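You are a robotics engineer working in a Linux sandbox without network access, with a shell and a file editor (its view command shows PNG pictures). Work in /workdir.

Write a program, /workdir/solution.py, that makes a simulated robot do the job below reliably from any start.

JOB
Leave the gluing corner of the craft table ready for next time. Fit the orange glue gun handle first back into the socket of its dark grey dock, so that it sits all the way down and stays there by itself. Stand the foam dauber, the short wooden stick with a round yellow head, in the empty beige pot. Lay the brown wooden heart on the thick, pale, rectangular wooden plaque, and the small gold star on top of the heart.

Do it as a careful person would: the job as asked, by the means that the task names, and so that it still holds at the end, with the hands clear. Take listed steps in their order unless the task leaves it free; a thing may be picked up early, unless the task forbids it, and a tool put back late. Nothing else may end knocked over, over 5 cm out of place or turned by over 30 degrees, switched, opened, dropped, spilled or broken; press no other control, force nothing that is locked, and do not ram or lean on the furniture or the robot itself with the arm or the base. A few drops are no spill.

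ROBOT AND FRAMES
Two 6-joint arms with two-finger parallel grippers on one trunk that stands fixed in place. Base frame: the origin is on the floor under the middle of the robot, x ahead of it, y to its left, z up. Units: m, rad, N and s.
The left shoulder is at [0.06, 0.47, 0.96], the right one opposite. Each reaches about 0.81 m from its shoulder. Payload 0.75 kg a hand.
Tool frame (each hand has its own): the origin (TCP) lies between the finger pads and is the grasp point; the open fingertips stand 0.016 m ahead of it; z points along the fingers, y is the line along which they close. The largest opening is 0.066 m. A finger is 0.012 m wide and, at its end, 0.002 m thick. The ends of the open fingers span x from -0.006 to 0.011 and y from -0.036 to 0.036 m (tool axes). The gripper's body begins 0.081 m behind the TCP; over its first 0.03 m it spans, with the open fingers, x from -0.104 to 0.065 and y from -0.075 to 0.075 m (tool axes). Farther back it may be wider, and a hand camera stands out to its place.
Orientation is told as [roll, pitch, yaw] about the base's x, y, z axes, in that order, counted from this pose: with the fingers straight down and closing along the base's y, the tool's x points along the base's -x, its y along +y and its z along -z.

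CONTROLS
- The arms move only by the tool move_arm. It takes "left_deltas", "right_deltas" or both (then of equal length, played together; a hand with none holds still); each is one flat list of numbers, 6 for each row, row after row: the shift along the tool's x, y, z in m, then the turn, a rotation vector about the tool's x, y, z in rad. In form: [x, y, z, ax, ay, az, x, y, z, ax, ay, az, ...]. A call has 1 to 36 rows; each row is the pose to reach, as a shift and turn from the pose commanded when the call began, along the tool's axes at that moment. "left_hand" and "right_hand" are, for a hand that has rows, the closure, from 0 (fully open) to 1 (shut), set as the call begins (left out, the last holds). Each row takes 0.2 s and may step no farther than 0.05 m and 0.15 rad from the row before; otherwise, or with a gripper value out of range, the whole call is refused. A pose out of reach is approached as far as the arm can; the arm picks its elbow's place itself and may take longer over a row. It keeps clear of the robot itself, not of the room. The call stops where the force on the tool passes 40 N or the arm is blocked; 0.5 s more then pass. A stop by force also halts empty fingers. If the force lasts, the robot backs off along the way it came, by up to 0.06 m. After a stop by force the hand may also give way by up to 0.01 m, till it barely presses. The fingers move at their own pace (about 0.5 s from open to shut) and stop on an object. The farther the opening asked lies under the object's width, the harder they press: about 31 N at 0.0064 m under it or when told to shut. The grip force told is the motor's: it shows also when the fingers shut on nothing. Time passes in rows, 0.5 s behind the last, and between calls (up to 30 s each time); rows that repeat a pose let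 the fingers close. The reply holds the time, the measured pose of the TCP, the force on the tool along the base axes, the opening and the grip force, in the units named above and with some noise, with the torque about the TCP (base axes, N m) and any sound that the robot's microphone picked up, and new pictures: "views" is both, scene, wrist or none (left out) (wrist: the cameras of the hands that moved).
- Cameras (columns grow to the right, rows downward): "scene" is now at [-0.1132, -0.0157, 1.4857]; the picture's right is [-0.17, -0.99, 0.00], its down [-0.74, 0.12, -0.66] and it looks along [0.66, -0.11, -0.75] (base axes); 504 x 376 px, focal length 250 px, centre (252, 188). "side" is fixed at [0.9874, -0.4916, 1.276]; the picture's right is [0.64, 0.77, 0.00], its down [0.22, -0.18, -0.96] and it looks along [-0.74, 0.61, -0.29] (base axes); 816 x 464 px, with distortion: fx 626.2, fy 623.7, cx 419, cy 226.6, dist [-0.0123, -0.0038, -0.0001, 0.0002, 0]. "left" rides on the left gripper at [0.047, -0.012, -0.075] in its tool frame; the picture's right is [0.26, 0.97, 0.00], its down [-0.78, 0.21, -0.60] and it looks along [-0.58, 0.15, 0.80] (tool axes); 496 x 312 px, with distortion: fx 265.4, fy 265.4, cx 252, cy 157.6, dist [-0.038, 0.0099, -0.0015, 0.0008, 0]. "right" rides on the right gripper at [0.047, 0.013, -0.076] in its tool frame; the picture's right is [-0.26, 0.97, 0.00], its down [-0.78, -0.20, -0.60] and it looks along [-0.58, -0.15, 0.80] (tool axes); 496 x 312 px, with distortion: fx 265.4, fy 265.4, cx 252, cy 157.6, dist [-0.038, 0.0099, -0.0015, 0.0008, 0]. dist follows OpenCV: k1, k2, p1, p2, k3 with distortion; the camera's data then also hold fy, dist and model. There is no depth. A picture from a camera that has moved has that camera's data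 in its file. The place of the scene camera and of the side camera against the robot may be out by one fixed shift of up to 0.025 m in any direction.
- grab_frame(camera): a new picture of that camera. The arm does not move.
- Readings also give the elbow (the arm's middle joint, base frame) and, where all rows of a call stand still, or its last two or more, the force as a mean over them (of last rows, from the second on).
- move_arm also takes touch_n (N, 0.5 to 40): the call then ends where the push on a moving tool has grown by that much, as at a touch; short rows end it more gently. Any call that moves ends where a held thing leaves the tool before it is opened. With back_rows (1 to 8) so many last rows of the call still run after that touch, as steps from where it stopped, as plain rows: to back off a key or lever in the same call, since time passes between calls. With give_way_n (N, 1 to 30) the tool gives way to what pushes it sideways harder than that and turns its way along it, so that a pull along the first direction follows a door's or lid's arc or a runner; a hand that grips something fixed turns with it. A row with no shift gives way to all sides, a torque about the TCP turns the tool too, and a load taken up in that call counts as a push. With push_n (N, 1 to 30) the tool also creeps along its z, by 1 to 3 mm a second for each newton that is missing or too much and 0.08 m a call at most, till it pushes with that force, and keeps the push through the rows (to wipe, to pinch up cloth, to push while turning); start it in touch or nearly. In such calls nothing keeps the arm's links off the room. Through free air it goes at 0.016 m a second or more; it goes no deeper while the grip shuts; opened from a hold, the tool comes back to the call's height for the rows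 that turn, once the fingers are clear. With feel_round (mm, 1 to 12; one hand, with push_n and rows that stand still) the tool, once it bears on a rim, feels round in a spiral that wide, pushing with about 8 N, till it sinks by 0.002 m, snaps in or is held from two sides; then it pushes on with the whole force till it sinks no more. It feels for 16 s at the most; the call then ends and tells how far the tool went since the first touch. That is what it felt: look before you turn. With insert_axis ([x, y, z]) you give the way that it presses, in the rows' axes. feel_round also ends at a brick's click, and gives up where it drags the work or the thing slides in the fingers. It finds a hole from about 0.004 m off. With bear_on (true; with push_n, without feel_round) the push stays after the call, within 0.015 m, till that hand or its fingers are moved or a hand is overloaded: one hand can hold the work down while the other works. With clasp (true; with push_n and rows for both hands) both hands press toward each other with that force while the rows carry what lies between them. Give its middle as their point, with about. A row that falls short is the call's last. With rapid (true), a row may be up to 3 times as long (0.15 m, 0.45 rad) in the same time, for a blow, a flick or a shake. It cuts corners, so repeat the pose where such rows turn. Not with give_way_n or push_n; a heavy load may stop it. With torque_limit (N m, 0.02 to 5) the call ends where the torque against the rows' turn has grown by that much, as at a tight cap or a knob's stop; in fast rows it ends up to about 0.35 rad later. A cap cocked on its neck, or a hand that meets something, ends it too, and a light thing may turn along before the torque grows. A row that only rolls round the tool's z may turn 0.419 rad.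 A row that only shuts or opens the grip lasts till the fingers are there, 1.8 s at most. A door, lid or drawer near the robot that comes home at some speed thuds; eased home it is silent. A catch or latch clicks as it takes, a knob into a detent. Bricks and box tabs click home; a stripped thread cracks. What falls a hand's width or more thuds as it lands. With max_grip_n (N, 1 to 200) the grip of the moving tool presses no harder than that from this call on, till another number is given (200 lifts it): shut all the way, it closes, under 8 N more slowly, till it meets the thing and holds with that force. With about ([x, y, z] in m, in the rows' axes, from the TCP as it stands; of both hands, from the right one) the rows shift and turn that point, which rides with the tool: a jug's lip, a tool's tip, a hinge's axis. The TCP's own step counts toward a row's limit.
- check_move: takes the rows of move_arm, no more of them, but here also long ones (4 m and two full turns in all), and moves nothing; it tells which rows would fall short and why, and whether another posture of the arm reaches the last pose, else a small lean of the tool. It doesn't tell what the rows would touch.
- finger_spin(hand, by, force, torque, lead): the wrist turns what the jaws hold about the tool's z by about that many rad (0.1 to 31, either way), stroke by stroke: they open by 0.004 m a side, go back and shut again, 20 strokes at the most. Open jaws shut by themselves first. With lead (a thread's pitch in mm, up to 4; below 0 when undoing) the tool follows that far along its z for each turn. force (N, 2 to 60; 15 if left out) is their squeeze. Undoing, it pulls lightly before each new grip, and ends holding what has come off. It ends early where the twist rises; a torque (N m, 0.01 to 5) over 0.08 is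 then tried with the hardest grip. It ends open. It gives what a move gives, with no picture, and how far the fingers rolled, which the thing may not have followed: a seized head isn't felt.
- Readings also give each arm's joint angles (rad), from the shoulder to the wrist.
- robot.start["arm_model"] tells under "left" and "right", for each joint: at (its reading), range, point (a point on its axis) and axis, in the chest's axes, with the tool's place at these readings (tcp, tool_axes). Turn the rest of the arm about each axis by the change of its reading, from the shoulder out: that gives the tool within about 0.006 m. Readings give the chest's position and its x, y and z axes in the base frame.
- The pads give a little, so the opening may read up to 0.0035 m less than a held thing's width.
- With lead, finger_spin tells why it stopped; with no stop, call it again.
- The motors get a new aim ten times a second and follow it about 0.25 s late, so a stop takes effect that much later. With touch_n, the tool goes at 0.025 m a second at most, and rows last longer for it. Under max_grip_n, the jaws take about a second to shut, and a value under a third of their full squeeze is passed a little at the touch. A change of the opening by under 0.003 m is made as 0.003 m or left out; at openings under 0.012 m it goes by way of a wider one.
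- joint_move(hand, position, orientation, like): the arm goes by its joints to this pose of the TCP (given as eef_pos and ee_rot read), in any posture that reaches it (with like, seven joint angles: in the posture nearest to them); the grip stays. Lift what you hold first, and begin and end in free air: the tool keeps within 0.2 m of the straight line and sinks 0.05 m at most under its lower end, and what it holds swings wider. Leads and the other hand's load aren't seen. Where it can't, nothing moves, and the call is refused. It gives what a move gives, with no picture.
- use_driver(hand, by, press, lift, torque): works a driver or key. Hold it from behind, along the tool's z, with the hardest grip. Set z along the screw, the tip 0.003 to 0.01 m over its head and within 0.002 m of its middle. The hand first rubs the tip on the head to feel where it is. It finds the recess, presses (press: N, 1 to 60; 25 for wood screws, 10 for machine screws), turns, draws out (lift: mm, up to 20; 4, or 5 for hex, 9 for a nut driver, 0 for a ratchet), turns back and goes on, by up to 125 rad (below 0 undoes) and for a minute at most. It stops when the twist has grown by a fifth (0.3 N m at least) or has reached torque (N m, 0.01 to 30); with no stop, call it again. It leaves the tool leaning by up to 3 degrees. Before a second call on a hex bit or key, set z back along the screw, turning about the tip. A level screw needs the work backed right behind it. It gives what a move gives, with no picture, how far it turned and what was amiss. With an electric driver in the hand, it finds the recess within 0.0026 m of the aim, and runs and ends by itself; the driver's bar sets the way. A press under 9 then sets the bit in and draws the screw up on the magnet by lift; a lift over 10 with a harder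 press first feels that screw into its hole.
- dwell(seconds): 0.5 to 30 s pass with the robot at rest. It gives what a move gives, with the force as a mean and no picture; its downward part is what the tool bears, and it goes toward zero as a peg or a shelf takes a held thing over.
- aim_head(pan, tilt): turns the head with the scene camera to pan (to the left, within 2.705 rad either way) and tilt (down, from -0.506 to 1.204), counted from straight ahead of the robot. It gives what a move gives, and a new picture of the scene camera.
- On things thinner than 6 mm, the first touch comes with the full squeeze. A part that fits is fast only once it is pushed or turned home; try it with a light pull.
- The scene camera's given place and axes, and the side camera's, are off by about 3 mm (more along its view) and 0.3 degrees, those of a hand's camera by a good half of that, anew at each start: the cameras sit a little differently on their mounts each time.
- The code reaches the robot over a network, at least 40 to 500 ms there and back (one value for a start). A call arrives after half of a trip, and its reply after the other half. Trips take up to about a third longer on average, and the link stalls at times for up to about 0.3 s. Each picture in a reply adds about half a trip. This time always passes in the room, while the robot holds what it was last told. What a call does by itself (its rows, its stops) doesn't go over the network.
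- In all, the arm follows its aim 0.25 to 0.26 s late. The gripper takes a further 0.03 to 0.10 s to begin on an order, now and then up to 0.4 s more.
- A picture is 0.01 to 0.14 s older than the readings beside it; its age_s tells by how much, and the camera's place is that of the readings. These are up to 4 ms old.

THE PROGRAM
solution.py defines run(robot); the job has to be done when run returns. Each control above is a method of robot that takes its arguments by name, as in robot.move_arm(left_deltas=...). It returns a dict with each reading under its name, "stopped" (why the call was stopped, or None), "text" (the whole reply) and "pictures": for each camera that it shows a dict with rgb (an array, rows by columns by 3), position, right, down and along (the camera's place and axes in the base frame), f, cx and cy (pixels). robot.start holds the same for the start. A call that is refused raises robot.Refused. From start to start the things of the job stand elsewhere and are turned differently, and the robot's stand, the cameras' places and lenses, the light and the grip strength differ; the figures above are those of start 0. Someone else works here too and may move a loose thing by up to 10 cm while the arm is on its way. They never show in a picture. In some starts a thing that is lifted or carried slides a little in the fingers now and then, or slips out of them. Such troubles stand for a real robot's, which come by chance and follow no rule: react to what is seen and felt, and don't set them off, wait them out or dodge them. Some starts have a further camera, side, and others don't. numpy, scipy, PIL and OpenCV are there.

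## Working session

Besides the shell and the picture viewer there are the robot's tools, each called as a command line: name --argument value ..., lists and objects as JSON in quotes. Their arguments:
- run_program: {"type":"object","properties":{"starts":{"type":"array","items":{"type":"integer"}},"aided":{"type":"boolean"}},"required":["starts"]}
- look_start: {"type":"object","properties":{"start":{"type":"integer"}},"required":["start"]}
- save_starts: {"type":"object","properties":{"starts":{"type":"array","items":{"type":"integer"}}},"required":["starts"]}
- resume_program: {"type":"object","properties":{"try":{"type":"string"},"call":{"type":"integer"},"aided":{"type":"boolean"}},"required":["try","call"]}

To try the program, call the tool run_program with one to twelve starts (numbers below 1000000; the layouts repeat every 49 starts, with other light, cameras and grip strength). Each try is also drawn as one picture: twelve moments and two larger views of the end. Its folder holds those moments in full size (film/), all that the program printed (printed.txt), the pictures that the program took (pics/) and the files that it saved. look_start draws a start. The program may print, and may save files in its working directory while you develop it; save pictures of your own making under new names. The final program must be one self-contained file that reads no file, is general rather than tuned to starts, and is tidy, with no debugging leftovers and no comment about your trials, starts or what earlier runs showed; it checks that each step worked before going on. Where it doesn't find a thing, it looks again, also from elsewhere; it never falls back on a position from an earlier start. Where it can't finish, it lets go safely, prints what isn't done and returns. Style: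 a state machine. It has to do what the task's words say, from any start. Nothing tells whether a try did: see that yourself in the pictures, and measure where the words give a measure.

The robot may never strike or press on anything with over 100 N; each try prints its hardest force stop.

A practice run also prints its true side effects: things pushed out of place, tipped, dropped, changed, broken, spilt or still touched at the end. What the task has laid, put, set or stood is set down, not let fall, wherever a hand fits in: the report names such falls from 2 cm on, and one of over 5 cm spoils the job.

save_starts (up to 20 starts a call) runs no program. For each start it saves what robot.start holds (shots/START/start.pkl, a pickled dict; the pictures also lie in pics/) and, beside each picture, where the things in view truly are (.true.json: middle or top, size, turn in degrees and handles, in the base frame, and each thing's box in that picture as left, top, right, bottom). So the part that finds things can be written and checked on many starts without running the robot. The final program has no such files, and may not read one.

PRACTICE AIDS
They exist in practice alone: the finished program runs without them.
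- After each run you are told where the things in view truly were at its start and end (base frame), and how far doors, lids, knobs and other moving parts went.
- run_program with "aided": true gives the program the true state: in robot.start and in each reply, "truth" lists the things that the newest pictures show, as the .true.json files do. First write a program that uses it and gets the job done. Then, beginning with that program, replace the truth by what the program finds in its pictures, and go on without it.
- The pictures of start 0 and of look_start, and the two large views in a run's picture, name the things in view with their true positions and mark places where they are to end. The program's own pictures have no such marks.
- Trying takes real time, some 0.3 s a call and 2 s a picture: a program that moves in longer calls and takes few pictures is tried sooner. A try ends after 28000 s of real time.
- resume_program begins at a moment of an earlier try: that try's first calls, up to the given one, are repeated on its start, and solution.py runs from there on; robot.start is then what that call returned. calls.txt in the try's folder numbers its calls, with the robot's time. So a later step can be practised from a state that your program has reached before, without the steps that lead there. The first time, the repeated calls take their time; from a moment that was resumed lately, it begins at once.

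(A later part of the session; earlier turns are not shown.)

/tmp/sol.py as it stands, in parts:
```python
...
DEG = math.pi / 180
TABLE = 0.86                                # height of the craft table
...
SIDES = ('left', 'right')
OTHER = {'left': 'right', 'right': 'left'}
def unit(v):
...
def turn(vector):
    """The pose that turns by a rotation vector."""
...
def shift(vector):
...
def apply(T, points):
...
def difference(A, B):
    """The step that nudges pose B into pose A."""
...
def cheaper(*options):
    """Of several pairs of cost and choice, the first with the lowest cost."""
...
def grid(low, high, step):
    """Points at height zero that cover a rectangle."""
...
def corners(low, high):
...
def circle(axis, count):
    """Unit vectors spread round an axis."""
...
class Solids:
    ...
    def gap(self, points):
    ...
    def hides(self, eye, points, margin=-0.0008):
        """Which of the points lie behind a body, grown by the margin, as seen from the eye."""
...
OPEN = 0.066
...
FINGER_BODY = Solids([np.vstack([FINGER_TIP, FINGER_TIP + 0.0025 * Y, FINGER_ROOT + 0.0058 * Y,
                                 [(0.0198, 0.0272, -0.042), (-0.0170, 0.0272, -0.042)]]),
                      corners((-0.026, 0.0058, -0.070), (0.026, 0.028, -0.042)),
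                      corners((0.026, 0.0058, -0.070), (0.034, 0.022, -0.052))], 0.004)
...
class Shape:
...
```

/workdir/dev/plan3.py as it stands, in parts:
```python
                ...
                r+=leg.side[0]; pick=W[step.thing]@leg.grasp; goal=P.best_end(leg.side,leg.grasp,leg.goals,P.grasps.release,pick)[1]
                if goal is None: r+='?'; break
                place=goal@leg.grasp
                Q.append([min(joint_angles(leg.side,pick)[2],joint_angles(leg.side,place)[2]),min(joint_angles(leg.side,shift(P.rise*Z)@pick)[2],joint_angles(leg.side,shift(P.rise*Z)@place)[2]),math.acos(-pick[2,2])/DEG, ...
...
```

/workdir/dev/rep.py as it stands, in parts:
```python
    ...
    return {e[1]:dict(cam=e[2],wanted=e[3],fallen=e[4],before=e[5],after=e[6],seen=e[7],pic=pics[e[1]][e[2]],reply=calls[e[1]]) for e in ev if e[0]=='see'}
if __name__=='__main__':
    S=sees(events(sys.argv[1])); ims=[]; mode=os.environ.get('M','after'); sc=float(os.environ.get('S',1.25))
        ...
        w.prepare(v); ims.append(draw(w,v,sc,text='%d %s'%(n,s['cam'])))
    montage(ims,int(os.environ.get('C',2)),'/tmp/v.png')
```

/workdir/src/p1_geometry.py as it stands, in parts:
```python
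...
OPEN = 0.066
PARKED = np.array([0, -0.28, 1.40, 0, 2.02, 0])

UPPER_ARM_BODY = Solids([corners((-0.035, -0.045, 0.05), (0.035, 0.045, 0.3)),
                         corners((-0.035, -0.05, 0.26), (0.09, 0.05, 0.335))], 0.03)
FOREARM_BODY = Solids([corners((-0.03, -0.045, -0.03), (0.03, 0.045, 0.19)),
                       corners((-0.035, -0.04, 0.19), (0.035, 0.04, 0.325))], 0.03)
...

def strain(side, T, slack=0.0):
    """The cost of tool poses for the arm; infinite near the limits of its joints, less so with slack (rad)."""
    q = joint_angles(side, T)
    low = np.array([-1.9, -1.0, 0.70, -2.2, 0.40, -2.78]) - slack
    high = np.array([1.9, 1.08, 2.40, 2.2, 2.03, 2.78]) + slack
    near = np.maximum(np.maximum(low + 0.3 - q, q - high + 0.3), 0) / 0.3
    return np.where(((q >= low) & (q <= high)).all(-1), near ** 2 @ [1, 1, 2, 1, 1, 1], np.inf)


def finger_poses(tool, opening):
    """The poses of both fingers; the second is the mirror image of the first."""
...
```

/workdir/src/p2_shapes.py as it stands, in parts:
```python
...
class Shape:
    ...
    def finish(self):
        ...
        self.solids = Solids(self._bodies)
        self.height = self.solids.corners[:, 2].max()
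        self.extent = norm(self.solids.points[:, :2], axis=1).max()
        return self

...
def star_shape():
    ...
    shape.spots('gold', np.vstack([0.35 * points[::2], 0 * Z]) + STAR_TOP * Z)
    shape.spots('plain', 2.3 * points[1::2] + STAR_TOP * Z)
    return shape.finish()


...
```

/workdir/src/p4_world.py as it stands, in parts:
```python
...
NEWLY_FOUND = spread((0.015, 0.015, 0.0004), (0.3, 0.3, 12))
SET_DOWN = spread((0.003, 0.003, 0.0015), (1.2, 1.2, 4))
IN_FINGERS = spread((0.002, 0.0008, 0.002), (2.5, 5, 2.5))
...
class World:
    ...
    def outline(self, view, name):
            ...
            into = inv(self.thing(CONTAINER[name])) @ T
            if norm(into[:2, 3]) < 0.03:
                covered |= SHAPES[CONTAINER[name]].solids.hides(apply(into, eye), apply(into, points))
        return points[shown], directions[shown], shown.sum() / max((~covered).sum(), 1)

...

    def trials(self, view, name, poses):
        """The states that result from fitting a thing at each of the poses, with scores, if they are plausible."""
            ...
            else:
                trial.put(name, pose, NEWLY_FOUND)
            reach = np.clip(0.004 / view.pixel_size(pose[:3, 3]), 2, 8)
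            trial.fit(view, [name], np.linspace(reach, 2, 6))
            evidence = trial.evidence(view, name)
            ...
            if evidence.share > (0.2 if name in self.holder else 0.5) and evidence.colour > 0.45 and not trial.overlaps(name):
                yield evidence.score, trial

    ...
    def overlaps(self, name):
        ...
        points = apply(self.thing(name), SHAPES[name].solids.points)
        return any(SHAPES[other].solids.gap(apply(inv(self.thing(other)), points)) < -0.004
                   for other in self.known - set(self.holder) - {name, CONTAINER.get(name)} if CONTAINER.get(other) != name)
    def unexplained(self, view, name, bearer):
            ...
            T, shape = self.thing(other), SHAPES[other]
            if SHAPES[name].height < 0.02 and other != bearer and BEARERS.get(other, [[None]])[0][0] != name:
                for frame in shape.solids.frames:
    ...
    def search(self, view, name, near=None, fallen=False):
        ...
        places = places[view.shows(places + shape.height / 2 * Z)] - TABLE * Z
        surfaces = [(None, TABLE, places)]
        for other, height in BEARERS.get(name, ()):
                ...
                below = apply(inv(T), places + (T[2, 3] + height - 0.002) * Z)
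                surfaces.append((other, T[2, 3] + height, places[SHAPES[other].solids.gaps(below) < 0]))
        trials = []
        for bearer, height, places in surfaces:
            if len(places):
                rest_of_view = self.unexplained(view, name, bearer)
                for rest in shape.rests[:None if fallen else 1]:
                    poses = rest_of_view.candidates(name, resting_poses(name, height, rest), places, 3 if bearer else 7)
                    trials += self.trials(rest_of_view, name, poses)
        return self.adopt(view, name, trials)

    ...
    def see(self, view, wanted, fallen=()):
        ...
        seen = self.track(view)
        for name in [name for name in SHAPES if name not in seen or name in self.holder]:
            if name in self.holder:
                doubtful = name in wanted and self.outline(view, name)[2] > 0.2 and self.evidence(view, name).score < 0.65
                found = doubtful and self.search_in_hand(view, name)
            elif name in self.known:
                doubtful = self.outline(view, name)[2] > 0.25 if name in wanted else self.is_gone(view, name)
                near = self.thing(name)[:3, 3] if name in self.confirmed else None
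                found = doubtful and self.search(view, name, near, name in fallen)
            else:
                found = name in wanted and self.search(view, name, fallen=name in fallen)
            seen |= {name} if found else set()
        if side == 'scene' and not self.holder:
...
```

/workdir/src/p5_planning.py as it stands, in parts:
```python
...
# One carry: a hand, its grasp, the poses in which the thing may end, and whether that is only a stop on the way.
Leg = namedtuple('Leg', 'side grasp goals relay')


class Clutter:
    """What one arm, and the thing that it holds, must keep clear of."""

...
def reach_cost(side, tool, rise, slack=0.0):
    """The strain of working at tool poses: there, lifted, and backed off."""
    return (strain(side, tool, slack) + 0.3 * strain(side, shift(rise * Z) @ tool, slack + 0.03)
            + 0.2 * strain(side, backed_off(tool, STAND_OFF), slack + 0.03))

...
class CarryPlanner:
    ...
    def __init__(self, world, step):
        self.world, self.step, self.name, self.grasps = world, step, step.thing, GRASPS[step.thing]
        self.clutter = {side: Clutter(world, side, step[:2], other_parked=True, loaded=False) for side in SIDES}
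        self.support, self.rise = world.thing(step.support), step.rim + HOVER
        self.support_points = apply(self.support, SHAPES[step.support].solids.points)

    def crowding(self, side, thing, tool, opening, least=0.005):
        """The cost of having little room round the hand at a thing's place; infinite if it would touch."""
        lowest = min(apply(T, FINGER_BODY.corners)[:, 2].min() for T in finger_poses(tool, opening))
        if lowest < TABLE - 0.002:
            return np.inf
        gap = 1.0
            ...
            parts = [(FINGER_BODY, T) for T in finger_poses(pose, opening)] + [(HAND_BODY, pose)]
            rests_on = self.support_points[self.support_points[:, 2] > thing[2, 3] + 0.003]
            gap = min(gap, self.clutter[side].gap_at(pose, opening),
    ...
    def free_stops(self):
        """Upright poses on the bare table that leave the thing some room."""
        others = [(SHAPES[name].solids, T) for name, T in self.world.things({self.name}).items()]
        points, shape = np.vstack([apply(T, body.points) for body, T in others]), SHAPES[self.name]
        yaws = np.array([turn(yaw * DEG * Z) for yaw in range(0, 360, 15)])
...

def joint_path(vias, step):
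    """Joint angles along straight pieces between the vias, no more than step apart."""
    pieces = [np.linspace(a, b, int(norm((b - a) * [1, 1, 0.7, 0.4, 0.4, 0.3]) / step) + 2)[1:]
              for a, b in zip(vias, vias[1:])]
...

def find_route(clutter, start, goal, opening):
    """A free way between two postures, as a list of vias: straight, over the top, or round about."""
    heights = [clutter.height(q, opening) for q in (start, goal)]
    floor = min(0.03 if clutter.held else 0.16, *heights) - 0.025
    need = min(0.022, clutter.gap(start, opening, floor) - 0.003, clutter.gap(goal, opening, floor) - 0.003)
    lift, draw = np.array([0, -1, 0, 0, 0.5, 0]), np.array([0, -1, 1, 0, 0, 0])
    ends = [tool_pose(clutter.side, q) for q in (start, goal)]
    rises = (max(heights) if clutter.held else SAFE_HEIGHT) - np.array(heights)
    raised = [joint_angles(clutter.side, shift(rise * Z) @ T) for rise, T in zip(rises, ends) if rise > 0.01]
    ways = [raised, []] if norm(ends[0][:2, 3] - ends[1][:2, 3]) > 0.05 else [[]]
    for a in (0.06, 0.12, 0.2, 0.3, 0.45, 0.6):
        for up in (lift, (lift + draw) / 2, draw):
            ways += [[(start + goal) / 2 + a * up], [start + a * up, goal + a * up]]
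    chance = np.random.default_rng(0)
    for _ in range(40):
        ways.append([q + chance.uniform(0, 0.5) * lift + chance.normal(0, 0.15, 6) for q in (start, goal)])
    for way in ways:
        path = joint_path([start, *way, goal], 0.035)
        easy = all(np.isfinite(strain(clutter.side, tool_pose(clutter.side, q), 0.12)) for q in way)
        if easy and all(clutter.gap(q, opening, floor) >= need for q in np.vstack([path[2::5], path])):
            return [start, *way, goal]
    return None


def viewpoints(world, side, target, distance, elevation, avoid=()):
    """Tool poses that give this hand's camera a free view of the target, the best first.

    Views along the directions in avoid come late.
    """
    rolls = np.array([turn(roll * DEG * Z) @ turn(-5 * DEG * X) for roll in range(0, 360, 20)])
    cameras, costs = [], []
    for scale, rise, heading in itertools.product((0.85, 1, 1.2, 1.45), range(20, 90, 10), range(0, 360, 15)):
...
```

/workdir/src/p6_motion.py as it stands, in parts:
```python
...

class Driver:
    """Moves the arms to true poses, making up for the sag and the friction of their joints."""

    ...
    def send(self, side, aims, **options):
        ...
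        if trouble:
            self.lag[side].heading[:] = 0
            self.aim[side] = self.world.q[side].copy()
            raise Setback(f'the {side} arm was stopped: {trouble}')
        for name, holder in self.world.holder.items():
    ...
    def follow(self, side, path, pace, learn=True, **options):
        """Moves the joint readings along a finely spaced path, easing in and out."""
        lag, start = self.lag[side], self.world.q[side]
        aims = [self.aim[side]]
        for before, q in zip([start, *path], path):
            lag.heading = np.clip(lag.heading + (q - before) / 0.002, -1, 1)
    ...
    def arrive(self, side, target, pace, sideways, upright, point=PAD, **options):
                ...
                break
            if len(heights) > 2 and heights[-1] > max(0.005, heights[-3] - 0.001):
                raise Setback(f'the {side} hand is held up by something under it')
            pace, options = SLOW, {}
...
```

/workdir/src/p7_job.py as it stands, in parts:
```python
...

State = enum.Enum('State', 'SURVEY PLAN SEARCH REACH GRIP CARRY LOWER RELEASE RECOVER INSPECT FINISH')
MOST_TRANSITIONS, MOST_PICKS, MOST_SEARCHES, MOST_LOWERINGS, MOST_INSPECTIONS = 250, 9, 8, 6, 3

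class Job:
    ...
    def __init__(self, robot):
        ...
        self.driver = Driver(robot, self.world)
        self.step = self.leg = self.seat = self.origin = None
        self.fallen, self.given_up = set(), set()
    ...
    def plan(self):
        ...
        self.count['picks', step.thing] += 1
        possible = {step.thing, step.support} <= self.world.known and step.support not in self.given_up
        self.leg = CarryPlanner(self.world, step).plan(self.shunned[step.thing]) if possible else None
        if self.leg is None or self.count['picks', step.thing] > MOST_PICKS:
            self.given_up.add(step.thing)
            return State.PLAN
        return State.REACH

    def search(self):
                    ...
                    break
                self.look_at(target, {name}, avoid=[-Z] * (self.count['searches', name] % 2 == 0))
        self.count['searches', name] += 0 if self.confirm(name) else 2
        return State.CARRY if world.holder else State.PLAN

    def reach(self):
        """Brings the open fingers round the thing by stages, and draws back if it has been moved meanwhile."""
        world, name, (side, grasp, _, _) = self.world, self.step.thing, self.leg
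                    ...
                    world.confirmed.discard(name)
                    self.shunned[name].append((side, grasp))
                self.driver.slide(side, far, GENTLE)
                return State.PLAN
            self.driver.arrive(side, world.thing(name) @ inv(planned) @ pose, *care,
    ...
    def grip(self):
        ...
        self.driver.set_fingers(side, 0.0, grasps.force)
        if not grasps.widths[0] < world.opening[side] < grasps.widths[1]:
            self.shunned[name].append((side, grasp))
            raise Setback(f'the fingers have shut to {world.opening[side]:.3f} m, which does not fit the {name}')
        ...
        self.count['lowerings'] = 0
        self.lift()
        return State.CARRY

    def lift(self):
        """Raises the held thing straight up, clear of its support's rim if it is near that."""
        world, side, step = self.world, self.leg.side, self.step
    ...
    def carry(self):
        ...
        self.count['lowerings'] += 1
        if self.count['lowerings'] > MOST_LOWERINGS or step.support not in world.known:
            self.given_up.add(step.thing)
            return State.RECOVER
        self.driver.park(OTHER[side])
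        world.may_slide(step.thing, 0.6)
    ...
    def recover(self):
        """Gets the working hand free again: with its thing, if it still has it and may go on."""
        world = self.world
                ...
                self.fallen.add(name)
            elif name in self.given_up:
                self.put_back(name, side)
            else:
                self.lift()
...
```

```bash
cd /workdir/dev; cat > e31.py <<'E'
from ed import *
# elbow
cut(1,"def strain(side, T, slack=0.0):","def finger_poses",'''def strain(side, T, slack=0.0):
    """The cost of tool poses for the arm; infinite near the limits of its joints, less so with slack (rad)."""
    q = joint_angles(side, T)
    inside = ((q >= JOINT_LIMITS[0] - slack) & (q <= JOINT_LIMITS[1] + slack)).all(-1)
    outside_comfort = (q - np.clip(q, *JOINT_COMFORT)) / 0.3
    stretch = np.maximum(STRETCHED - q[..., 2], 0) / 0.07
    return np.where(inside, outside_comfort ** 2 @ [1, 1, 1.5, 1, 1, 1] + stretch ** 2, np.inf)


''')
ed(1,"""PARKED = np.array([0, -0.28, 1.40, 0, 2.02, 0])
""","""PARKED = np.array([0, -0.28, 1.40, 0, 2.02, 0])
JOINT_LIMITS = np.array([(-1.9, -1.0, 0.74, -2.2, 0.40, -2.78), (1.9, 1.08, 2.40, 2.2, 2.03, 2.78)])
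JOINT_COMFORT = np.array([(-1.6, -0.7, 1.12, -1.9, 0.70, -2.48), (1.6, 0.78, 2.10, 1.9, 1.73, 2.48)])
STRETCHED = 0.95   # with the elbow straighter than this, the joints' friction alone may read as a force stop
""")
ed(6,"""        lag, start = self.lag[side], self.world.q[side]
        aims = [self.aim[side]]
""","""        lag, start = self.lag[side], self.world.q[side]
        path, aims = by_turns(start, path), [self.aim[side]]
""","""class Driver:
""",'''def by_turns(start, path):
    """Shoulder and elbow of a stretched arm take turns in a short move in which they would work against each other."""
    shoulder, elbow = (path[-1] - start)[1:3]
    if path[-1][2] > STRETCHED or shoulder * elbow >= 0 or abs(elbow) > 0.12 or norm(path[-1] - start) > 0.25:
        return path
    raised = start + min(shoulder, 0) * np.array([0, 1, 0, 0, -1, 0]) + min(elbow, 0) * np.array([0, 0, 1, 0, -1, 0])
    slack = 0.004 * np.array([0, -1, -1, 0, 2, 0])
    return joint_path([start, start + slack, raised + slack, raised, path[-1]], 0.004)


class Driver:
''',"""            self.lag[side].heading[:] = 0
            self.aim[side] = self.world.q[side].copy()
""","""            self.aim[side], self.lag[side] = self.world.q[side].copy(), Lag()
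""","""            if len(heights) > 2 and heights[-1] > max(0.005, heights[-3] - 0.001):
""","""            if min(heights) > 0.005 and sum(heights[1:]) > 0.013:
                self.lag[side] = Lag()
""")
# routes
cut(5,"def find_route(","def viewpoints",'''def find_route(clutter, start, goal, opening):
    """A free way between two postures, as a list of vias: level, straight, over the top, or round about."""
    side, heights = clutter.side, np.array([clutter.height(q, opening) for q in (start, goal)])
    floor = min(0.03 if clutter.held else 0.16, *heights) - 0.025
    ends, end_gaps = [tool_pose(side, q) for q in (start, goal)], [clutter.gap(q, opening, floor) for q in (start, goal)]
    if end_gaps[1] < 0:
        return None

    def is_free(q):
        tip = tool_pose(side, q)[:3, 3]
        close = [gap - 0.003 for gap, T in zip(end_gaps, ends) if norm(T[:3, 3] - tip) < 0.04]
        return clutter.gap(q, opening, floor) >= min([np.clip(min(end_gaps) - 0.003, 0.012, 0.022), *close])

    rises = (heights.max() if clutter.held else SAFE_HEIGHT) - heights
    level = [joint_angles(side, shift(rise * Z) @ T) for rise, T in zip(rises, ends) if rise > 0.01]
    ways = [level, []] if norm(ends[0][:2, 3] - ends[1][:2, 3]) > 0.05 else [[]]
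    lift, draw = np.array([0, -1, 0, 0, 0.5, 0]), np.array([0, -1, 1, 0, 0, 0])
    for a, up in itertools.product((0.06, 0.12, 0.2, 0.3, 0.45, 0.6), (lift, (lift + draw) / 2, draw)):
        ways += [[(start + goal) / 2 + a * up], [start + a * up, goal + a * up]]
    chance = np.random.default_rng(0)
    for _ in range(40):
        ways.append([q + chance.uniform(0, 0.5) * lift + chance.normal(0, 0.15, 6) for q in (start, goal)])
    for way in ways:
        path = joint_path([start, *way, goal], 0.035)
        easy = all(np.isfinite(strain(side, tool_pose(side, q), 0.1)) for q in way)
        if easy and all(map(is_free, np.vstack([path[2::5], path]))):
            return [start, *way, goal]
    return None


''')
ed(5,"strain(side, tool, slack) + 0.3 * strain(side, shift(rise * Z) @ tool, slack + 0.03)\n            + 0.2 * strain(side, backed_off(tool, STAND_OFF), slack + 0.03))",
"strain(side, tool, slack) + 0.5 * strain(side, shift(rise * Z) @ tool, slack)\n            + 0.15 * strain(side, backed_off(tool, STAND_OFF), slack + 0.05))",
"""        self.clutter = {side: Clutter(world, side, step[:2], other_parked=True, loaded=False) for side in SIDES}
        self.support, self.rise = world.thing(step.support), step.rim + HOVER
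        self.support_points = apply(self.support, SHAPES[step.support].solids.points)
""","""        self.support, self.rise = world.thing(step.support), step.rim + HOVER
        self.others = {name: (SHAPES[name].solids, T) for name, T in world.things({self.name}).items()}
        foot = world.thing(self.name)[None, :3, 3]
        ground = {name for name, (body, T) in self.others.items()
                  if name == step.support or body.gap(apply(inv(T), foot)) < 0.003}
        self.ground_points = np.vstack([apply(T, body.points) for body, T in map(self.others.get, ground)])
        self.clutter = {side: Clutter(world, side, ground | {self.name}, other_parked=True, loaded=False) for side in SIDES}
""","rests_on = self.support_points[self.support_points[:, 2] > thing[2, 3] + 0.003]","rests_on = self.ground_points[self.ground_points[:, 2] > thing[2, 3] + 0.004]",
"""        others = [(SHAPES[name].solids, T) for name, T in self.world.things({self.name}).items()]
        points,""","""        others = self.others.values()
        points,""","""

def joint_path(""",'''
    def room_after_push(self, points, way):
        """How far the thing's points stay from the others and from the table's edge, seen from above, once pushed."""
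        others = cKDTree(np.vstack([apply(T, body.points)[:, :2] for body, T in self.others.values()]))
        rooms = []
        for distance in (0, PUSH / 2, PUSH):
            local = apply(inv(self.world.thing('dock')), (points + distance * way) * (1, 1, 0) + TABLE * Z)
            rooms.append(min(others.query(points[:, :2] + distance * way[:2])[0].min(),
                             FITTINGS.gap(local), -CORNER.gaps(local).max()))
        return rooms[2] if min(rooms[1:]) > min(rooms[0], 0.004) - 0.002 else -np.inf

    def plan_push(self):
        """A push with the shut fingers that lays the thing flat or brings it into the open, or None."""
        now = self.world.thing(self.name)
        points, best = apply(now, SHAPES[self.name].solids.points), (np.inf, None)
        on_edge = SHAPES[self.name].is_flat and abs(now[2, 2]) < 0.5
        stances = np.array([flat_pinch(0 * Z, heading * DEG, tilt * DEG, 0, 0.003)[0]
                            for heading in range(0, 360, 30) for tilt in (0, 15, 30, 45)])
        clutter = {side: Clutter(self.world, side, {self.name}, other_parked=True) for side in SIDES}
        for way, side in itertools.product(circle(Z, 24), SIDES):
            if on_edge and abs(way @ now[:3, 2]) < 0.9:
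                continue
            along = points @ way
            start = points.mean(0) + (along.min() - along.mean() - 0.02) * way
            start[2] = points[along < along.min() + 0.008, 2].mean() - 0.001
            tools, stroke = shift(start) @ stances, shift((0.02 + PUSH) * way)
            costs = reach_cost(side, tools, HOVER) + strain(side, stroke @ tools) + 2 * (1 + stances[:, 2, 2])
            costs += 200 * max(0.03 - self.room_after_push(points, way), 0)
            for k, in lowest_first(costs, 6):
                poses = (backed_off(tools[k], STAND_OFF), backed_off(tools[k], 0.02), tools[k], stroke @ tools[k])
                if costs[k] < best[0] and all(FINGER_BODY.gap(apply(inv(T), points)) > 0.005
                                              for pose in poses[:3] for T in finger_poses(pose, 0.0)):
                    gaps = [clutter[side].gap_at(pose, 0.0) for pose in poses]
                    cost = costs[k] + 100 * max(0.012 - min(gaps), 0) if min(gaps) > 0 and gaps[0] > 0.015 else np.inf
                    best = cheaper(best, (cost, Push(side, inv(now) @ tools[k], (0.02 + PUSH) * way)))
        return best[1]


def joint_path(''',"""Leg = namedtuple('Leg', 'side grasp goals relay')
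""","""Leg = namedtuple('Leg', 'side grasp goals relay')
# A push: a hand, its tool's pose against the thing at the start, and its stroke.
Push = namedtuple('Push', 'side start stroke')
PUSH = 0.035
""")
ed(2,"""        self.height = self.solids.corners[:, 2].max()
""","""        self.height = self.solids.corners[:, 2].max()
        self.is_flat = self.height < 0.02
""","""    shape.spots('plain', 2.3 * points[1::2] + STAR_TOP * Z)
""","""    shape.spots('plain', 2.3 * points[1::2] + STAR_TOP * Z)
    shape.rests += [shift(0.0128 * Z) @ turn(sign * 90 * DEG * Y) for sign in (1, -1)]
""")
# sight of fallen things
ed(4,"SET_DOWN = ","TUMBLED = spread((0.015, 0.015, 0.008), 12)\nSET_DOWN = ",
"""            if norm(into[:2, 3]) < 0.03:
                covered |= SHAPES[CONTAINER[name]].solids.hides(apply(into, eye), apply(into, points))
""","""            if norm(into[:2, 3]) < 0.03 and into[2, 2] > 0.9:
                container, inside = SHAPES[CONTAINER[name]], apply(into, points)
                covered |= container.solids.hides(apply(into, eye), inside) | (inside[:, 2] < container.height)
                shown &= ~covered
""","def trials(self, view, name, poses):","def trials(self, view, name, poses, covariance=NEWLY_FOUND):",
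"trial.put(name, pose, NEWLY_FOUND)\n            reach = np.clip(0.004 / view.pixel_size(pose[:3, 3]), 2, 8)\n            trial.fit(view, [name], np.linspace(reach, 2, 6))",
"trial.put(name, pose, covariance)\n            size, steps = (0.008, 12) if covariance is TUMBLED else (0.004, 6)\n            trial.fit(view, [name], np.linspace(np.clip(size / view.pixel_size(pose[:3, 3]), 2, 10), 2, steps))",
"yield evidence.score, trial","yield evidence.score - 0.07 * (covariance is TUMBLED), trial",
"""        return any(SHAPES[other].solids.gap(""","""        return points[:, 2].min() < TABLE - 0.008 or any(SHAPES[other].solids.gap(""",
"if SHAPES[name].height < 0.02 and other","if SHAPES[name].is_flat and other",
"""                surfaces.append((other, T[2, 3] + height, places[SHAPES[other].solids.gaps(below) < 0]))
        trials = []
        for bearer, height, places in surfaces:
            if len(places):
                rest_of_view = self.unexplained(view, name, bearer)
                for rest in shape.rests[:None if fallen else 1]:
                    poses = rest_of_view.candidates(name, resting_poses(name, height, rest), places, 3 if bearer else 7)
                    trials += self.trials(rest_of_view, name, poses)
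""","""                gaps = SHAPES[other].solids.gaps(below)
                surfaces.append((other, T[2, 3] + height, places[gaps < 0], NEWLY_FOUND))
                if fallen and shape.is_flat:
                    leaning = places[(gaps > -0.004) & (gaps < shape.extent)]
                    surfaces.append((other, T[2, 3] + 0.6 * height, leaning, TUMBLED))
        if fallen and not shape.is_flat:
            surfaces.append((None, TABLE + 0.008, places, TUMBLED))
        trials = []
        for bearer, height, places, covariance in surfaces:
            if len(places):
                rest_of_view = self.unexplained(view, name, bearer)
                for rest in shape.rests[:None if fallen else 1]:
                    poses = rest_of_view.candidates(name, resting_poses(name, height, rest), places, 4 if bearer else 7)
                    trials += self.trials(rest_of_view, name, poses, covariance)
""","surfaces = [(None, TABLE, places)]","surfaces = [(None, TABLE, places, NEWLY_FOUND)]",
"""        for name in [name for name in SHAPES if name not in seen or name in self.holder]:
""","""        for name in SHAPES:
""","""            elif name in self.known:
                doubtful = self.outline(view, name)[2] > 0.25 if name in wanted else self.is_gone(view, name)
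                near = self.thing(name)[:3, 3] if name in self.confirmed else None
""","""            elif name in self.known:
                evidence = self.evidence(view, name)
                doubtful = evidence.share > 0.25 if name in wanted else self.is_gone(view, name)
                if name in seen:
                    doubtful = doubtful and name in fallen and evidence.score < 0.7
                near = self.thing(name)[:3, 3] if name in self.confirmed | seen else None
""")
# job
ed(7,"PLAN SEARCH REACH","PLAN SEARCH PUSH REACH","MOST_INSPECTIONS = 250, 9, 8, 6, 3","MOST_INSPECTIONS = 300, 12, 8, 4, 3",
"self.step = self.leg = self.seat","self.step = self.leg = self.shove = self.seat",
"""        possible = {step.thing, step.support} <= self.world.known and step.support not in self.given_up
        self.leg = CarryPlanner(self.world, step).plan(self.shunned[step.thing]) if possible else None
        if self.leg is None or self.count['picks', step.thing] > MOST_PICKS:
            self.given_up.add(step.thing)
            return State.PLAN
        return State.REACH
""","""        if ({step.thing, step.support} <= self.world.known and step.support not in self.given_up
                and self.count['picks', step.thing] <= MOST_PICKS):
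            planner = CarryPlanner(self.world, step)
            askew = SHAPES[step.thing].is_flat and self.world.thing(step.thing)[2, 2] < math.cos(8 * DEG)
            self.shove = planner.plan_push() if askew else None
            self.leg = None if self.shove else planner.plan(self.shunned[step.thing])
            if self.leg:
                return State.REACH
            self.shove = self.shove or planner.plan_push()
            if self.shove:
                return State.PUSH
        self.given_up.add(step.thing)
        return State.PLAN
""","""                self.look_at(target, {name}, avoid=[-Z] * (self.count['searches', name] % 2 == 0))
""","""                self.look_at(target, {name}, avoid=[-Z] * (self.count['searches', name] % 2 == 0))
                self.fallen |= {name} & set(GRASPS)
""","""    def reach(self):
""",'''    def push(self):
        """Topples a flat thing that doesn't lie flat, or shifts one that can't be grasped where it is."""
        world, name, (side, start, stroke) = self.world, self.step.thing, self.shove
        planned = world.thing(name)
        tool = planned @ start
        self.driver.park(OTHER[side])
        far = self.backed_off_freely(side, tool, OPEN, 0.12)
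        self.driver.travel(side, joint_angles(side, far), **{f'{side}_hand': 0.0})
        self.look(side, {name})
        self.driver.set_fingers(side, 0.0)
        self.driver.arrive(side, backed_off(tool, 0.035), GENTLE, 0.004, 0.005)
        _, changed = self.look(side, {name})
        moved = difference(world.thing(name), planned)[:3]
        if not changed and norm(moved) < 0.01:
            tool = shift(moved) @ tool
            self.driver.arrive(side, tool, SLOW, 0.003, 0.0015)
            self.driver.slide(side, shift(stroke) @ tool, SLOW, learn=False)
            world.put(name, shift(PUSH * unit(stroke)) @ world.thing(name), TUMBLED)
            world.confirmed.discard(name)
            self.fallen.add(name)
        self.driver.slide(side, self.backed_off_freely(side, world.tool(side), 0.0, 0.1), GENTLE)
        return State.PLAN

    def reach(self):
''',"""            self.shunned[name].append((side, grasp))
            raise Setback(f'the fingers have shut""","""            self.shunned[name].append((side, grasp))
            self.fallen.add(name)
            raise Setback(f'the fingers have shut""",
"""        if self.count['lowerings'] > MOST_LOWERINGS or step.support not in world.known:
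            self.given_up.add(step.thing)
            return State.RECOVER
""","""        if self.count['lowerings'] > 3 * MOST_LOWERINGS:
            return State.FINISH
""","""        if goal is None:
            goal = planner.best_stop""","""        if goal is None or step.support not in world.known or self.count['lowerings'] > MOST_LOWERINGS:
            self.shunned[step.thing].append(self.leg[:2])
            goal = planner.best_stop""","""            elif name in self.given_up:
                self.put_back(name, side)
""","","with its thing, if it still has it and may go on.","with its thing, if it still has it.",
"""        self.lift()
        self.driver.travel(side, joint_angles(side, shift(0.04""","""        self.lift()
        self.driver.park(OTHER[side])
        self.driver.travel(side, joint_angles(side, shift(0.04""")
E
PYTHONPATH=. python e31.py && cd .. && dev/build.sh && python dev/fake.py 2 3 9 17 | tail; grep -c . /tmp/fake/log.txt; grep "leg" /tmp/fake/log.txt | cut -c1-130
```

```text
2078 solution.py
The gluing corner is ready.
2 calls 163 pics 65 robot 277s cpu 24s
The gluing corner is ready.
3 calls 162 pics 65 robot 275s cpu 23s
The gluing corner is ready.
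9 calls 161 pics 64 robot 279s cpu 23s
The gluing corner is ready.
17 calls 165 pics 65 robot 288s cpu 28s
809
  leg gun right relay tilt 54 at [  6.5  -0.4 117.7] roll 24 q [0.52, 0.68, 1.1, 0.87, 0.77, 1.44]
  leg gun left  tilt 51 at [ 23.5   0.2 117.6] roll 12 q [-1.26, 0.56, 1.27, 0.7, 0.59, 1.94]
  leg dauber left  tilt 10 at [ 0.   1.9 94.4] roll 0 q [-0.95, 0.17, 1.72, 0.14, 1.13, -0.83]
  leg heart right  tilt 25 at [-12.6  -2.9  19.5] roll 0 q [0.84, 0.73, 1.12, 0.41, 1.08, -1.15]
  leg star right  tilt 25 at [-0.8 -1.1 18. ] roll 0 q [0.8, 0.8, 1.0, -0.1, 0.92, 0.23]
  leg gun right relay tilt 10 at [ 12.6   0.  121.1] roll 0 q [0.48, 0.44, 1.22, 0.05, 1.31, -0.32]
  leg gun right  tilt 55 at [ 53.6   0.2 118.8] roll -48 q [1.04, 0.67, 1.12, -0.92, 1.62, -0.12]
  leg dauber left  tilt 50 at [-0.7 -2.6 94.2] roll 0 q [-0.89, 0.68, 1.14, 0.44, 0.51, -0.57]
  leg heart right  tilt 10 at [-11.   -0.6  18.7] roll 0 q [0.92, 0.59, 1.32, -0.02, 1.06, 0.12]
  leg star right  tilt 0 at [ 3. -1. 16.] roll 0 q [0.56, 0.39, 1.66, -0.0, 1.09, 1.51]
  leg gun right relay tilt 46 at [  1.    1.4 121.8] roll -24 q [0.56, 0.66, 1.04, 0.55, 0.8, -1.42]
  leg gun left  tilt 50 at [ 33.5   0.  117.6] roll 0 q [-1.12, 0.44, 1.47, 0.77, 0.56, 2.11]
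  leg dauber left  tilt 30 at [ 0.3  0.2 94.7] roll 0 q [-0.88, 0.48, 1.34, 0.09, 0.81, -0.17]
  leg heart right  tilt 0 at [-10.4   0.2  17.5] roll 0 q [0.99, 0.72, 1.08, 0.0, 1.34, -1.7]
  leg star right  tilt 10 at [ 1.   0.3 17.2] roll 0 q [0.63, 0.69, 1.14, -0.04, 1.13, 0.25]
  leg gun right relay tilt 63 at [-20.2   1.5 121.9] roll -24 q [0.52, 0.74, 1.06, 1.13, 0.8, -1.9]
  leg gun left  tilt 50 at [ 13.5   0.  117.6] roll 0 q [-1.21, 0.26, 1.75, 0.95, 0.56, 1.86]
  leg dauber left  tilt 0 at [-3.  0. 94.] roll 0 q [-0.79, 0.09, 1.82, 0.0, 1.23, -0.98]
  leg heart right  tilt 25 at [-12.6  -2.9  19.5] roll 0 q [1.0, 0.72, 1.15, 0.07, 0.84, -0.15]
  leg star right  tilt 15 at [-0.  -6.4 15.9] roll 0 q [0.84, 0.76, 1.05, -0.18, 1.14, -2.41]
```

```bash
cd /workdir; cat > dev/x_res.py <<'E'
RESUME = ('013_start4', 177)
E
dev/build.sh dev/x_res.py; grep -n "^ *17[5-8]\b" runs/013_start4/calls.txt | cut -c1-120; cd dev; cat > up1.py <<'E'
from rep import *
S=sees(events('013_start4'))
for n in (179,181,185,187,194):
    s=S[n]; w=world(s['before']); v=View(s['cam'],s['pic']); t=time.time(); seen=w.see(v,{'star'},{'star'}); T=w.thing('star')
    print(n,'star' in seen,T[:3,3],'tilt %.0f'%(math.acos(T[2,2])/DEG),np.round(w.evidence(v,'star'),2),'%.1fs'%(time.time()-t))
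t=time.time(); p=CarryPlanner(w,STEPS[3]).plan_push(); print(p and (p.side,T@p.start,p.stroke),T[:3,2],time.time()-t)
E
python up1.py
```

```text
2079 solution.py
175:175 409.3 s move_arm
176:176 411.1 s move_arm
177:177 413.9 s move_arm
178:178 419.0 s move_arm
179 True [0.414 0.082 0.86 ] tilt 0 [1.   0.89 0.48] 4.6s
181 True [0.401 0.089 0.873] tilt 90 [1.   0.65 0.78] 3.4s
185 True [0.415 0.071 0.86 ] tilt 0 [0.9  0.55 0.94] 2.2s
187 True [0.401 0.095 0.873] tilt 90 [0.75 0.68 1.  ] 1.7s
194 True [ 0.392 -0.038  0.88 ] tilt 96 [1.   0.61 0.87] 2.3s
('right', array([[-0.837, -0.5  ,  0.224,  0.369],
       [-0.483,  0.866,  0.129, -0.047],
       [-0.259,  0.   , -0.966,  0.895],
       [ 0.   ,  0.   ,  0.   ,  1.   ]]), array([0.051, 0.021, 0.   ])) [ 0.794  0.6   -0.096] 0.1293201446533203
```

```bash
cd /workdir/dev; cat > up2.py <<'E'
from rep import *
def crop(w,v,name,r,text):
    w.prepare(v); T=w.thing(name); m=apply(T,SHAPES[name].solids.points.mean(0))
    c=v.project(m[None])[0]; k=150/(r/v.pixel_size(m)); A=np.array([[k,0,150-k*c[0]],[0,k,150-k*c[1]]])
    im=cv2.warpAffine(v.rgb.astype(np.uint8),A,(300,300),flags=cv2.INTER_CUBIC)
    for p in v.project(apply(T,w.outline(v,name)[0])): cv2.circle(im,tuple((A@np.r_[p,1]).round().astype(int).tolist()),1,(0,0,255),-1)
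    cv2.putText(im,text,(4,14),0,.45,(255,0,255),1); return im
def save(ims,c=5):
    while len(ims)%c: ims.append(ims[0]*0)
    cv2.imwrite('/tmp/v.png',np.vstack([np.hstack(ims[i:i+c]) for i in range(0,len(ims),c)])[...,::-1])
if __name__=='__main__':
  S=sees(events('013_start4')); ims=[]; im2=[]
  for n in (179,181,185,187,194):
    s=S[n]; w=world(s['before']); v=View(s['cam'],s['pic']); w.see(v,{'star'},{'star'}); ims.append(crop(w,v,'star',.035,'%d %s'%(n,np.round(w.evidence(v,'star'),2))))
    w=world(s['after']); w.prepare(v); c=np.array([.407,.080,.86]) if n<190 else np.array([.410,.085,.86])
    poses=[shift(c+d)@p for r in SHAPES['star'].rests[1:] for p in resting_poses('star',0,r)[::2] for d in grid((-.004,-.004),(.004,.004),.004)]
    sc,w=max(w.trials(v,'star',poses),key=lambda o:o[0]); im2.append(crop(w,v,'star',.035,'%s %s'%(w.thing('star')[:2,3],np.round(w.evidence(v,'star'),2))))
  save(ims+im2)
E
python up2.py
```

```text
(no output)
```

View /tmp/v.png

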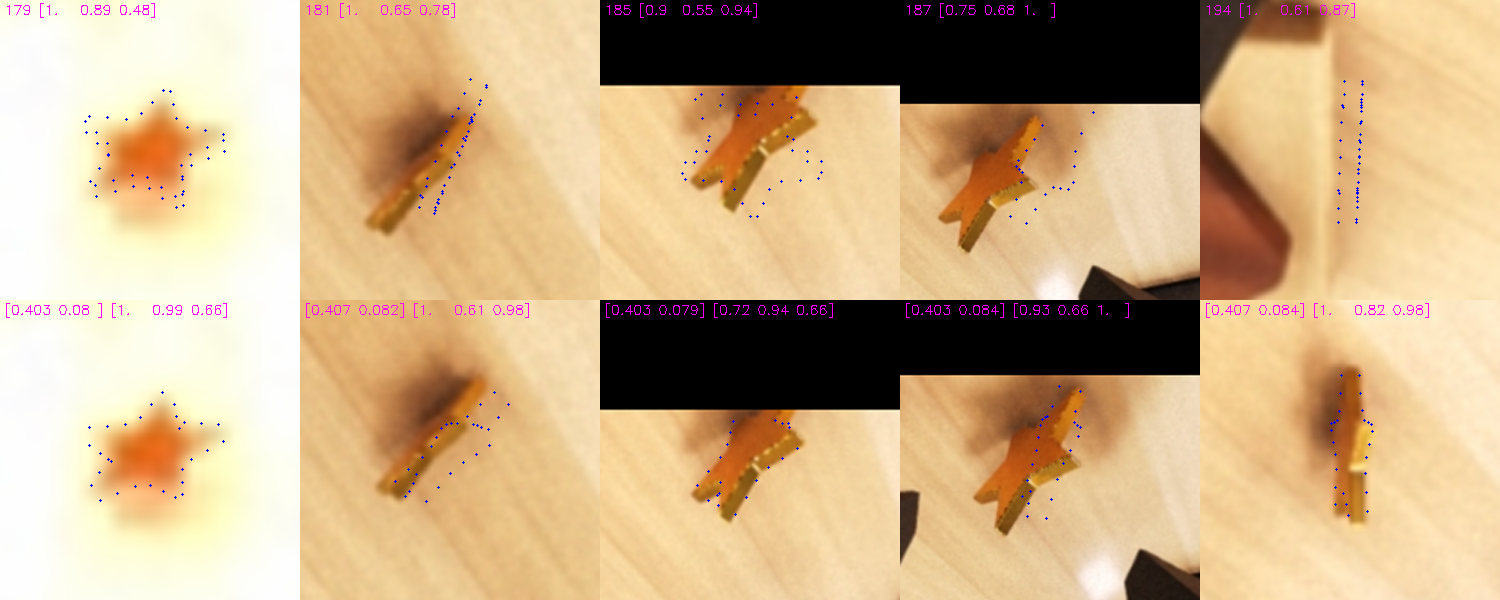

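```bash
cd /workdir/dev; cat > e32.py <<'E'
from ed import *
ed(2,"""    shape.rests += [shift(0.0128 * Z) @ turn(sign * 90 * DEG * Y) for sign in (1, -1)]
""","")
ed(5,"""        on_edge = SHAPES[self.name].is_flat and abs(now[2, 2]) < 0.5
""","","""            if on_edge and abs(way @ now[:3, 2]) < 0.9:
                continue
""","","that lays the thing flat or brings it into the open","that takes the thing off what it leans on, or into the open")
ed(7,"Topples a flat thing that doesn't lie flat, or shifts one that can't be grasped where it is.","Shifts a thing that leans on another, or that can't be grasped where it is.",
"""        if not grasps.widths[0] < world.opening[side] < grasps.widths[1]:
""","""        if name == 'star' and 0.001 < world.opening[side] < 0.007:
            self.topple(side)
        if not grasps.widths[0] < world.opening[side] < grasps.widths[1]:
""","""    def lift(self):
""",'''    def topple(self, side):
        """Tips over a flat thing that stands on its edge between the fingers."""
        self.driver.set_fingers(side, 0.016)
        self.driver.slide(side, shift(0.014 * Z) @ self.world.tool(side), SLOW)
        self.driver.slide(side, self.world.tool(side) @ shift(0.016 * Y), SLOW)

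    def lift(self):
''')
E
PYTHONPATH=. python e32.py && cd .. && dev/build.sh dev/x_res.py
```

```text
2083 solution.py
```

resume_program --try "013_start4" --call 177 --aided true

```text
start 4: the program ran to its end; ended at 586 s after 65 calls; force stops 0; side effects: none; picture: runs/015_start4/film.png
truly, at the start (base frame, m): glue gun middle [0.57, -0.004, 0.928], turned 180.0 degrees; glue dock top [0.62, 0.15, 0.876], turned -90.0 degrees; foam dauber middle [0.438, 0.142, 0.91], turned -55.0 degrees; stir stick pot middle [0.329, 0.206, 0.9], turned -109.0 degrees; wooden heart middle [0.359, 0.053, 0.865], turned -123.0 degrees; pine plaque middle [0.369, -0.091, 0.867], turned -52.0 degrees; star charm middle [0.505, 0.018, 0.862], turned 149.0 degrees; gold foil seal middle [0.36, 0.32, 0.874], turned 180.0 degrees; gold foil seal middle [0.42, 0.32, 0.874], turned 180.0 degrees; foil seal rack middle [0.42, 0.32, 0.867], turned 180.0 degrees; gold foil seal middle [0.48, 0.32, 0.874], turned 180.0 degrees; glue gun trigger middle [0.57, 0.022, 0.938], turned to -0.0 degrees (shut 0.0, open 15.0); glue gun dock power switch middle [0.56, 0.191, 0.879], slid to 0.0 (shut 0.0, open 0.012); glue gun dock middle [0.58, 0.15, 0.881], turned -90.0 degrees; seal embosser lever middle [0.39, 0.565, 0.993], turned to -0.0 degrees (shut 0.0, open 55.0); seal embosser middle [0.39, 0.52, 0.888], turned 0.0 degrees
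truly, at the end (base frame, m): glue gun middle [0.615, 0.148, 0.944], turned -91.0 degrees; glue dock top [0.62, 0.15, 0.876], turned -90.0 degrees; foam dauber middle [0.33, 0.204, 0.914], turned -54.0 degrees; stir stick pot middle [0.329, 0.206, 0.9], turned -109.0 degrees; wooden heart middle [0.372, -0.089, 0.879], turned -163.0 degrees; pine plaque middle [0.37, -0.092, 0.867], turned -52.0 degrees; star charm middle [0.374, -0.09, 0.886], turned 29.0 degrees; seal embosser lever middle [0.39, 0.565, 0.993], turned to -0.0 degrees (shut 0.0, open 55.0); seal embosser middle [0.39, 0.52, 0.888], turned 0.0 degrees; gold foil seal middle [0.36, 0.32, 0.874], turned 180.0 degrees; gold foil seal middle [0.42, 0.32, 0.874], turned 180.0 degrees; foil seal rack middle [0.42, 0.32, 0.867], turned 180.0 degrees; gold foil seal middle [0.48, 0.32, 0.874], turned 180.0 degrees
truly, parts that move: glue gun trigger turns from 0 (shut) to 15 (open) degrees: -0 at the start, -0 to -0 on the way, -0 at the end; glue gun dock power switch slides from 0 (shut) to 12 (open) mm: 0 at the start, 0 to 0 on the way, 0 at the end; seal embosser lever turns from 0 (shut) to 55 (open) degrees: -0 at the start, -0 to -0 on the way, -0 at the end; roller embosser crank turns from 0 (shut) to 360 (open) degrees: 0 at the start, 0 to 0 on the way, 0 at the end
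GRIP: the fingers have shut to 0.016 m, which does not fit the star
The gluing corner is ready.
calls 242 real 706s
```

```bash
cd /workdir; ls; ls dev src; wc -l src/*; cat dev/build.sh
```

```text
dev
pics
runs
shots
solution.py
src
start0
dev:
base_exp.py
build.sh
col.py
col2.py
crop.py
draw.py
dry.py
e30.py
e31.py
e32.py
ed.py
err0.py
err1.py
exp1.py
exp2.py
fake.py
fing.py
fing2.py
fit0.py
fm.pkl
fr.py
fr0.py
fr1.py
fr2.py
fr3.py
fr4.py
g.pkl
gt.py
hand0.py
hr.py
hr2.py
kin.py
lag5.py
lag6.py
lag7.py
lg.sh
lib.py
mont.py
plan0.py
plan1.py
plan2.py
plan3.py
rep.py
rt.py
sceneT.pkl
st1.py
st2.py
summ.py
t1.py
tr.py
up1.py
up2.py
vis0.py
vis1.py
watchdog.py
wrap.py
x_flat.py
x_heart.py
x_res.py

src:
p1_geometry.py
p2_shapes.py
p3_pictures.py
p4_world.py
p5_planning.py
p6_motion.py
p7_job.py
   201 src/p1_geometry.py
   295 src/p2_shapes.py
   202 src/p3_pictures.py
   461 src/p4_world.py
   290 src/p5_planning.py
   146 src/p6_motion.py
   391 src/p7_job.py
  1986 total
#!/bin/bash
cd /workdir; cat src/p[1-9]*.py > solution.py
if [ "$1" != final ]; then cat dev/wrap.py >> solution.py; [ -n "$1" ] && cat "$1" >> solution.py; fi
python -c "import ast;ast.parse(open('solution.py').read())" && wc -l solution.py
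```

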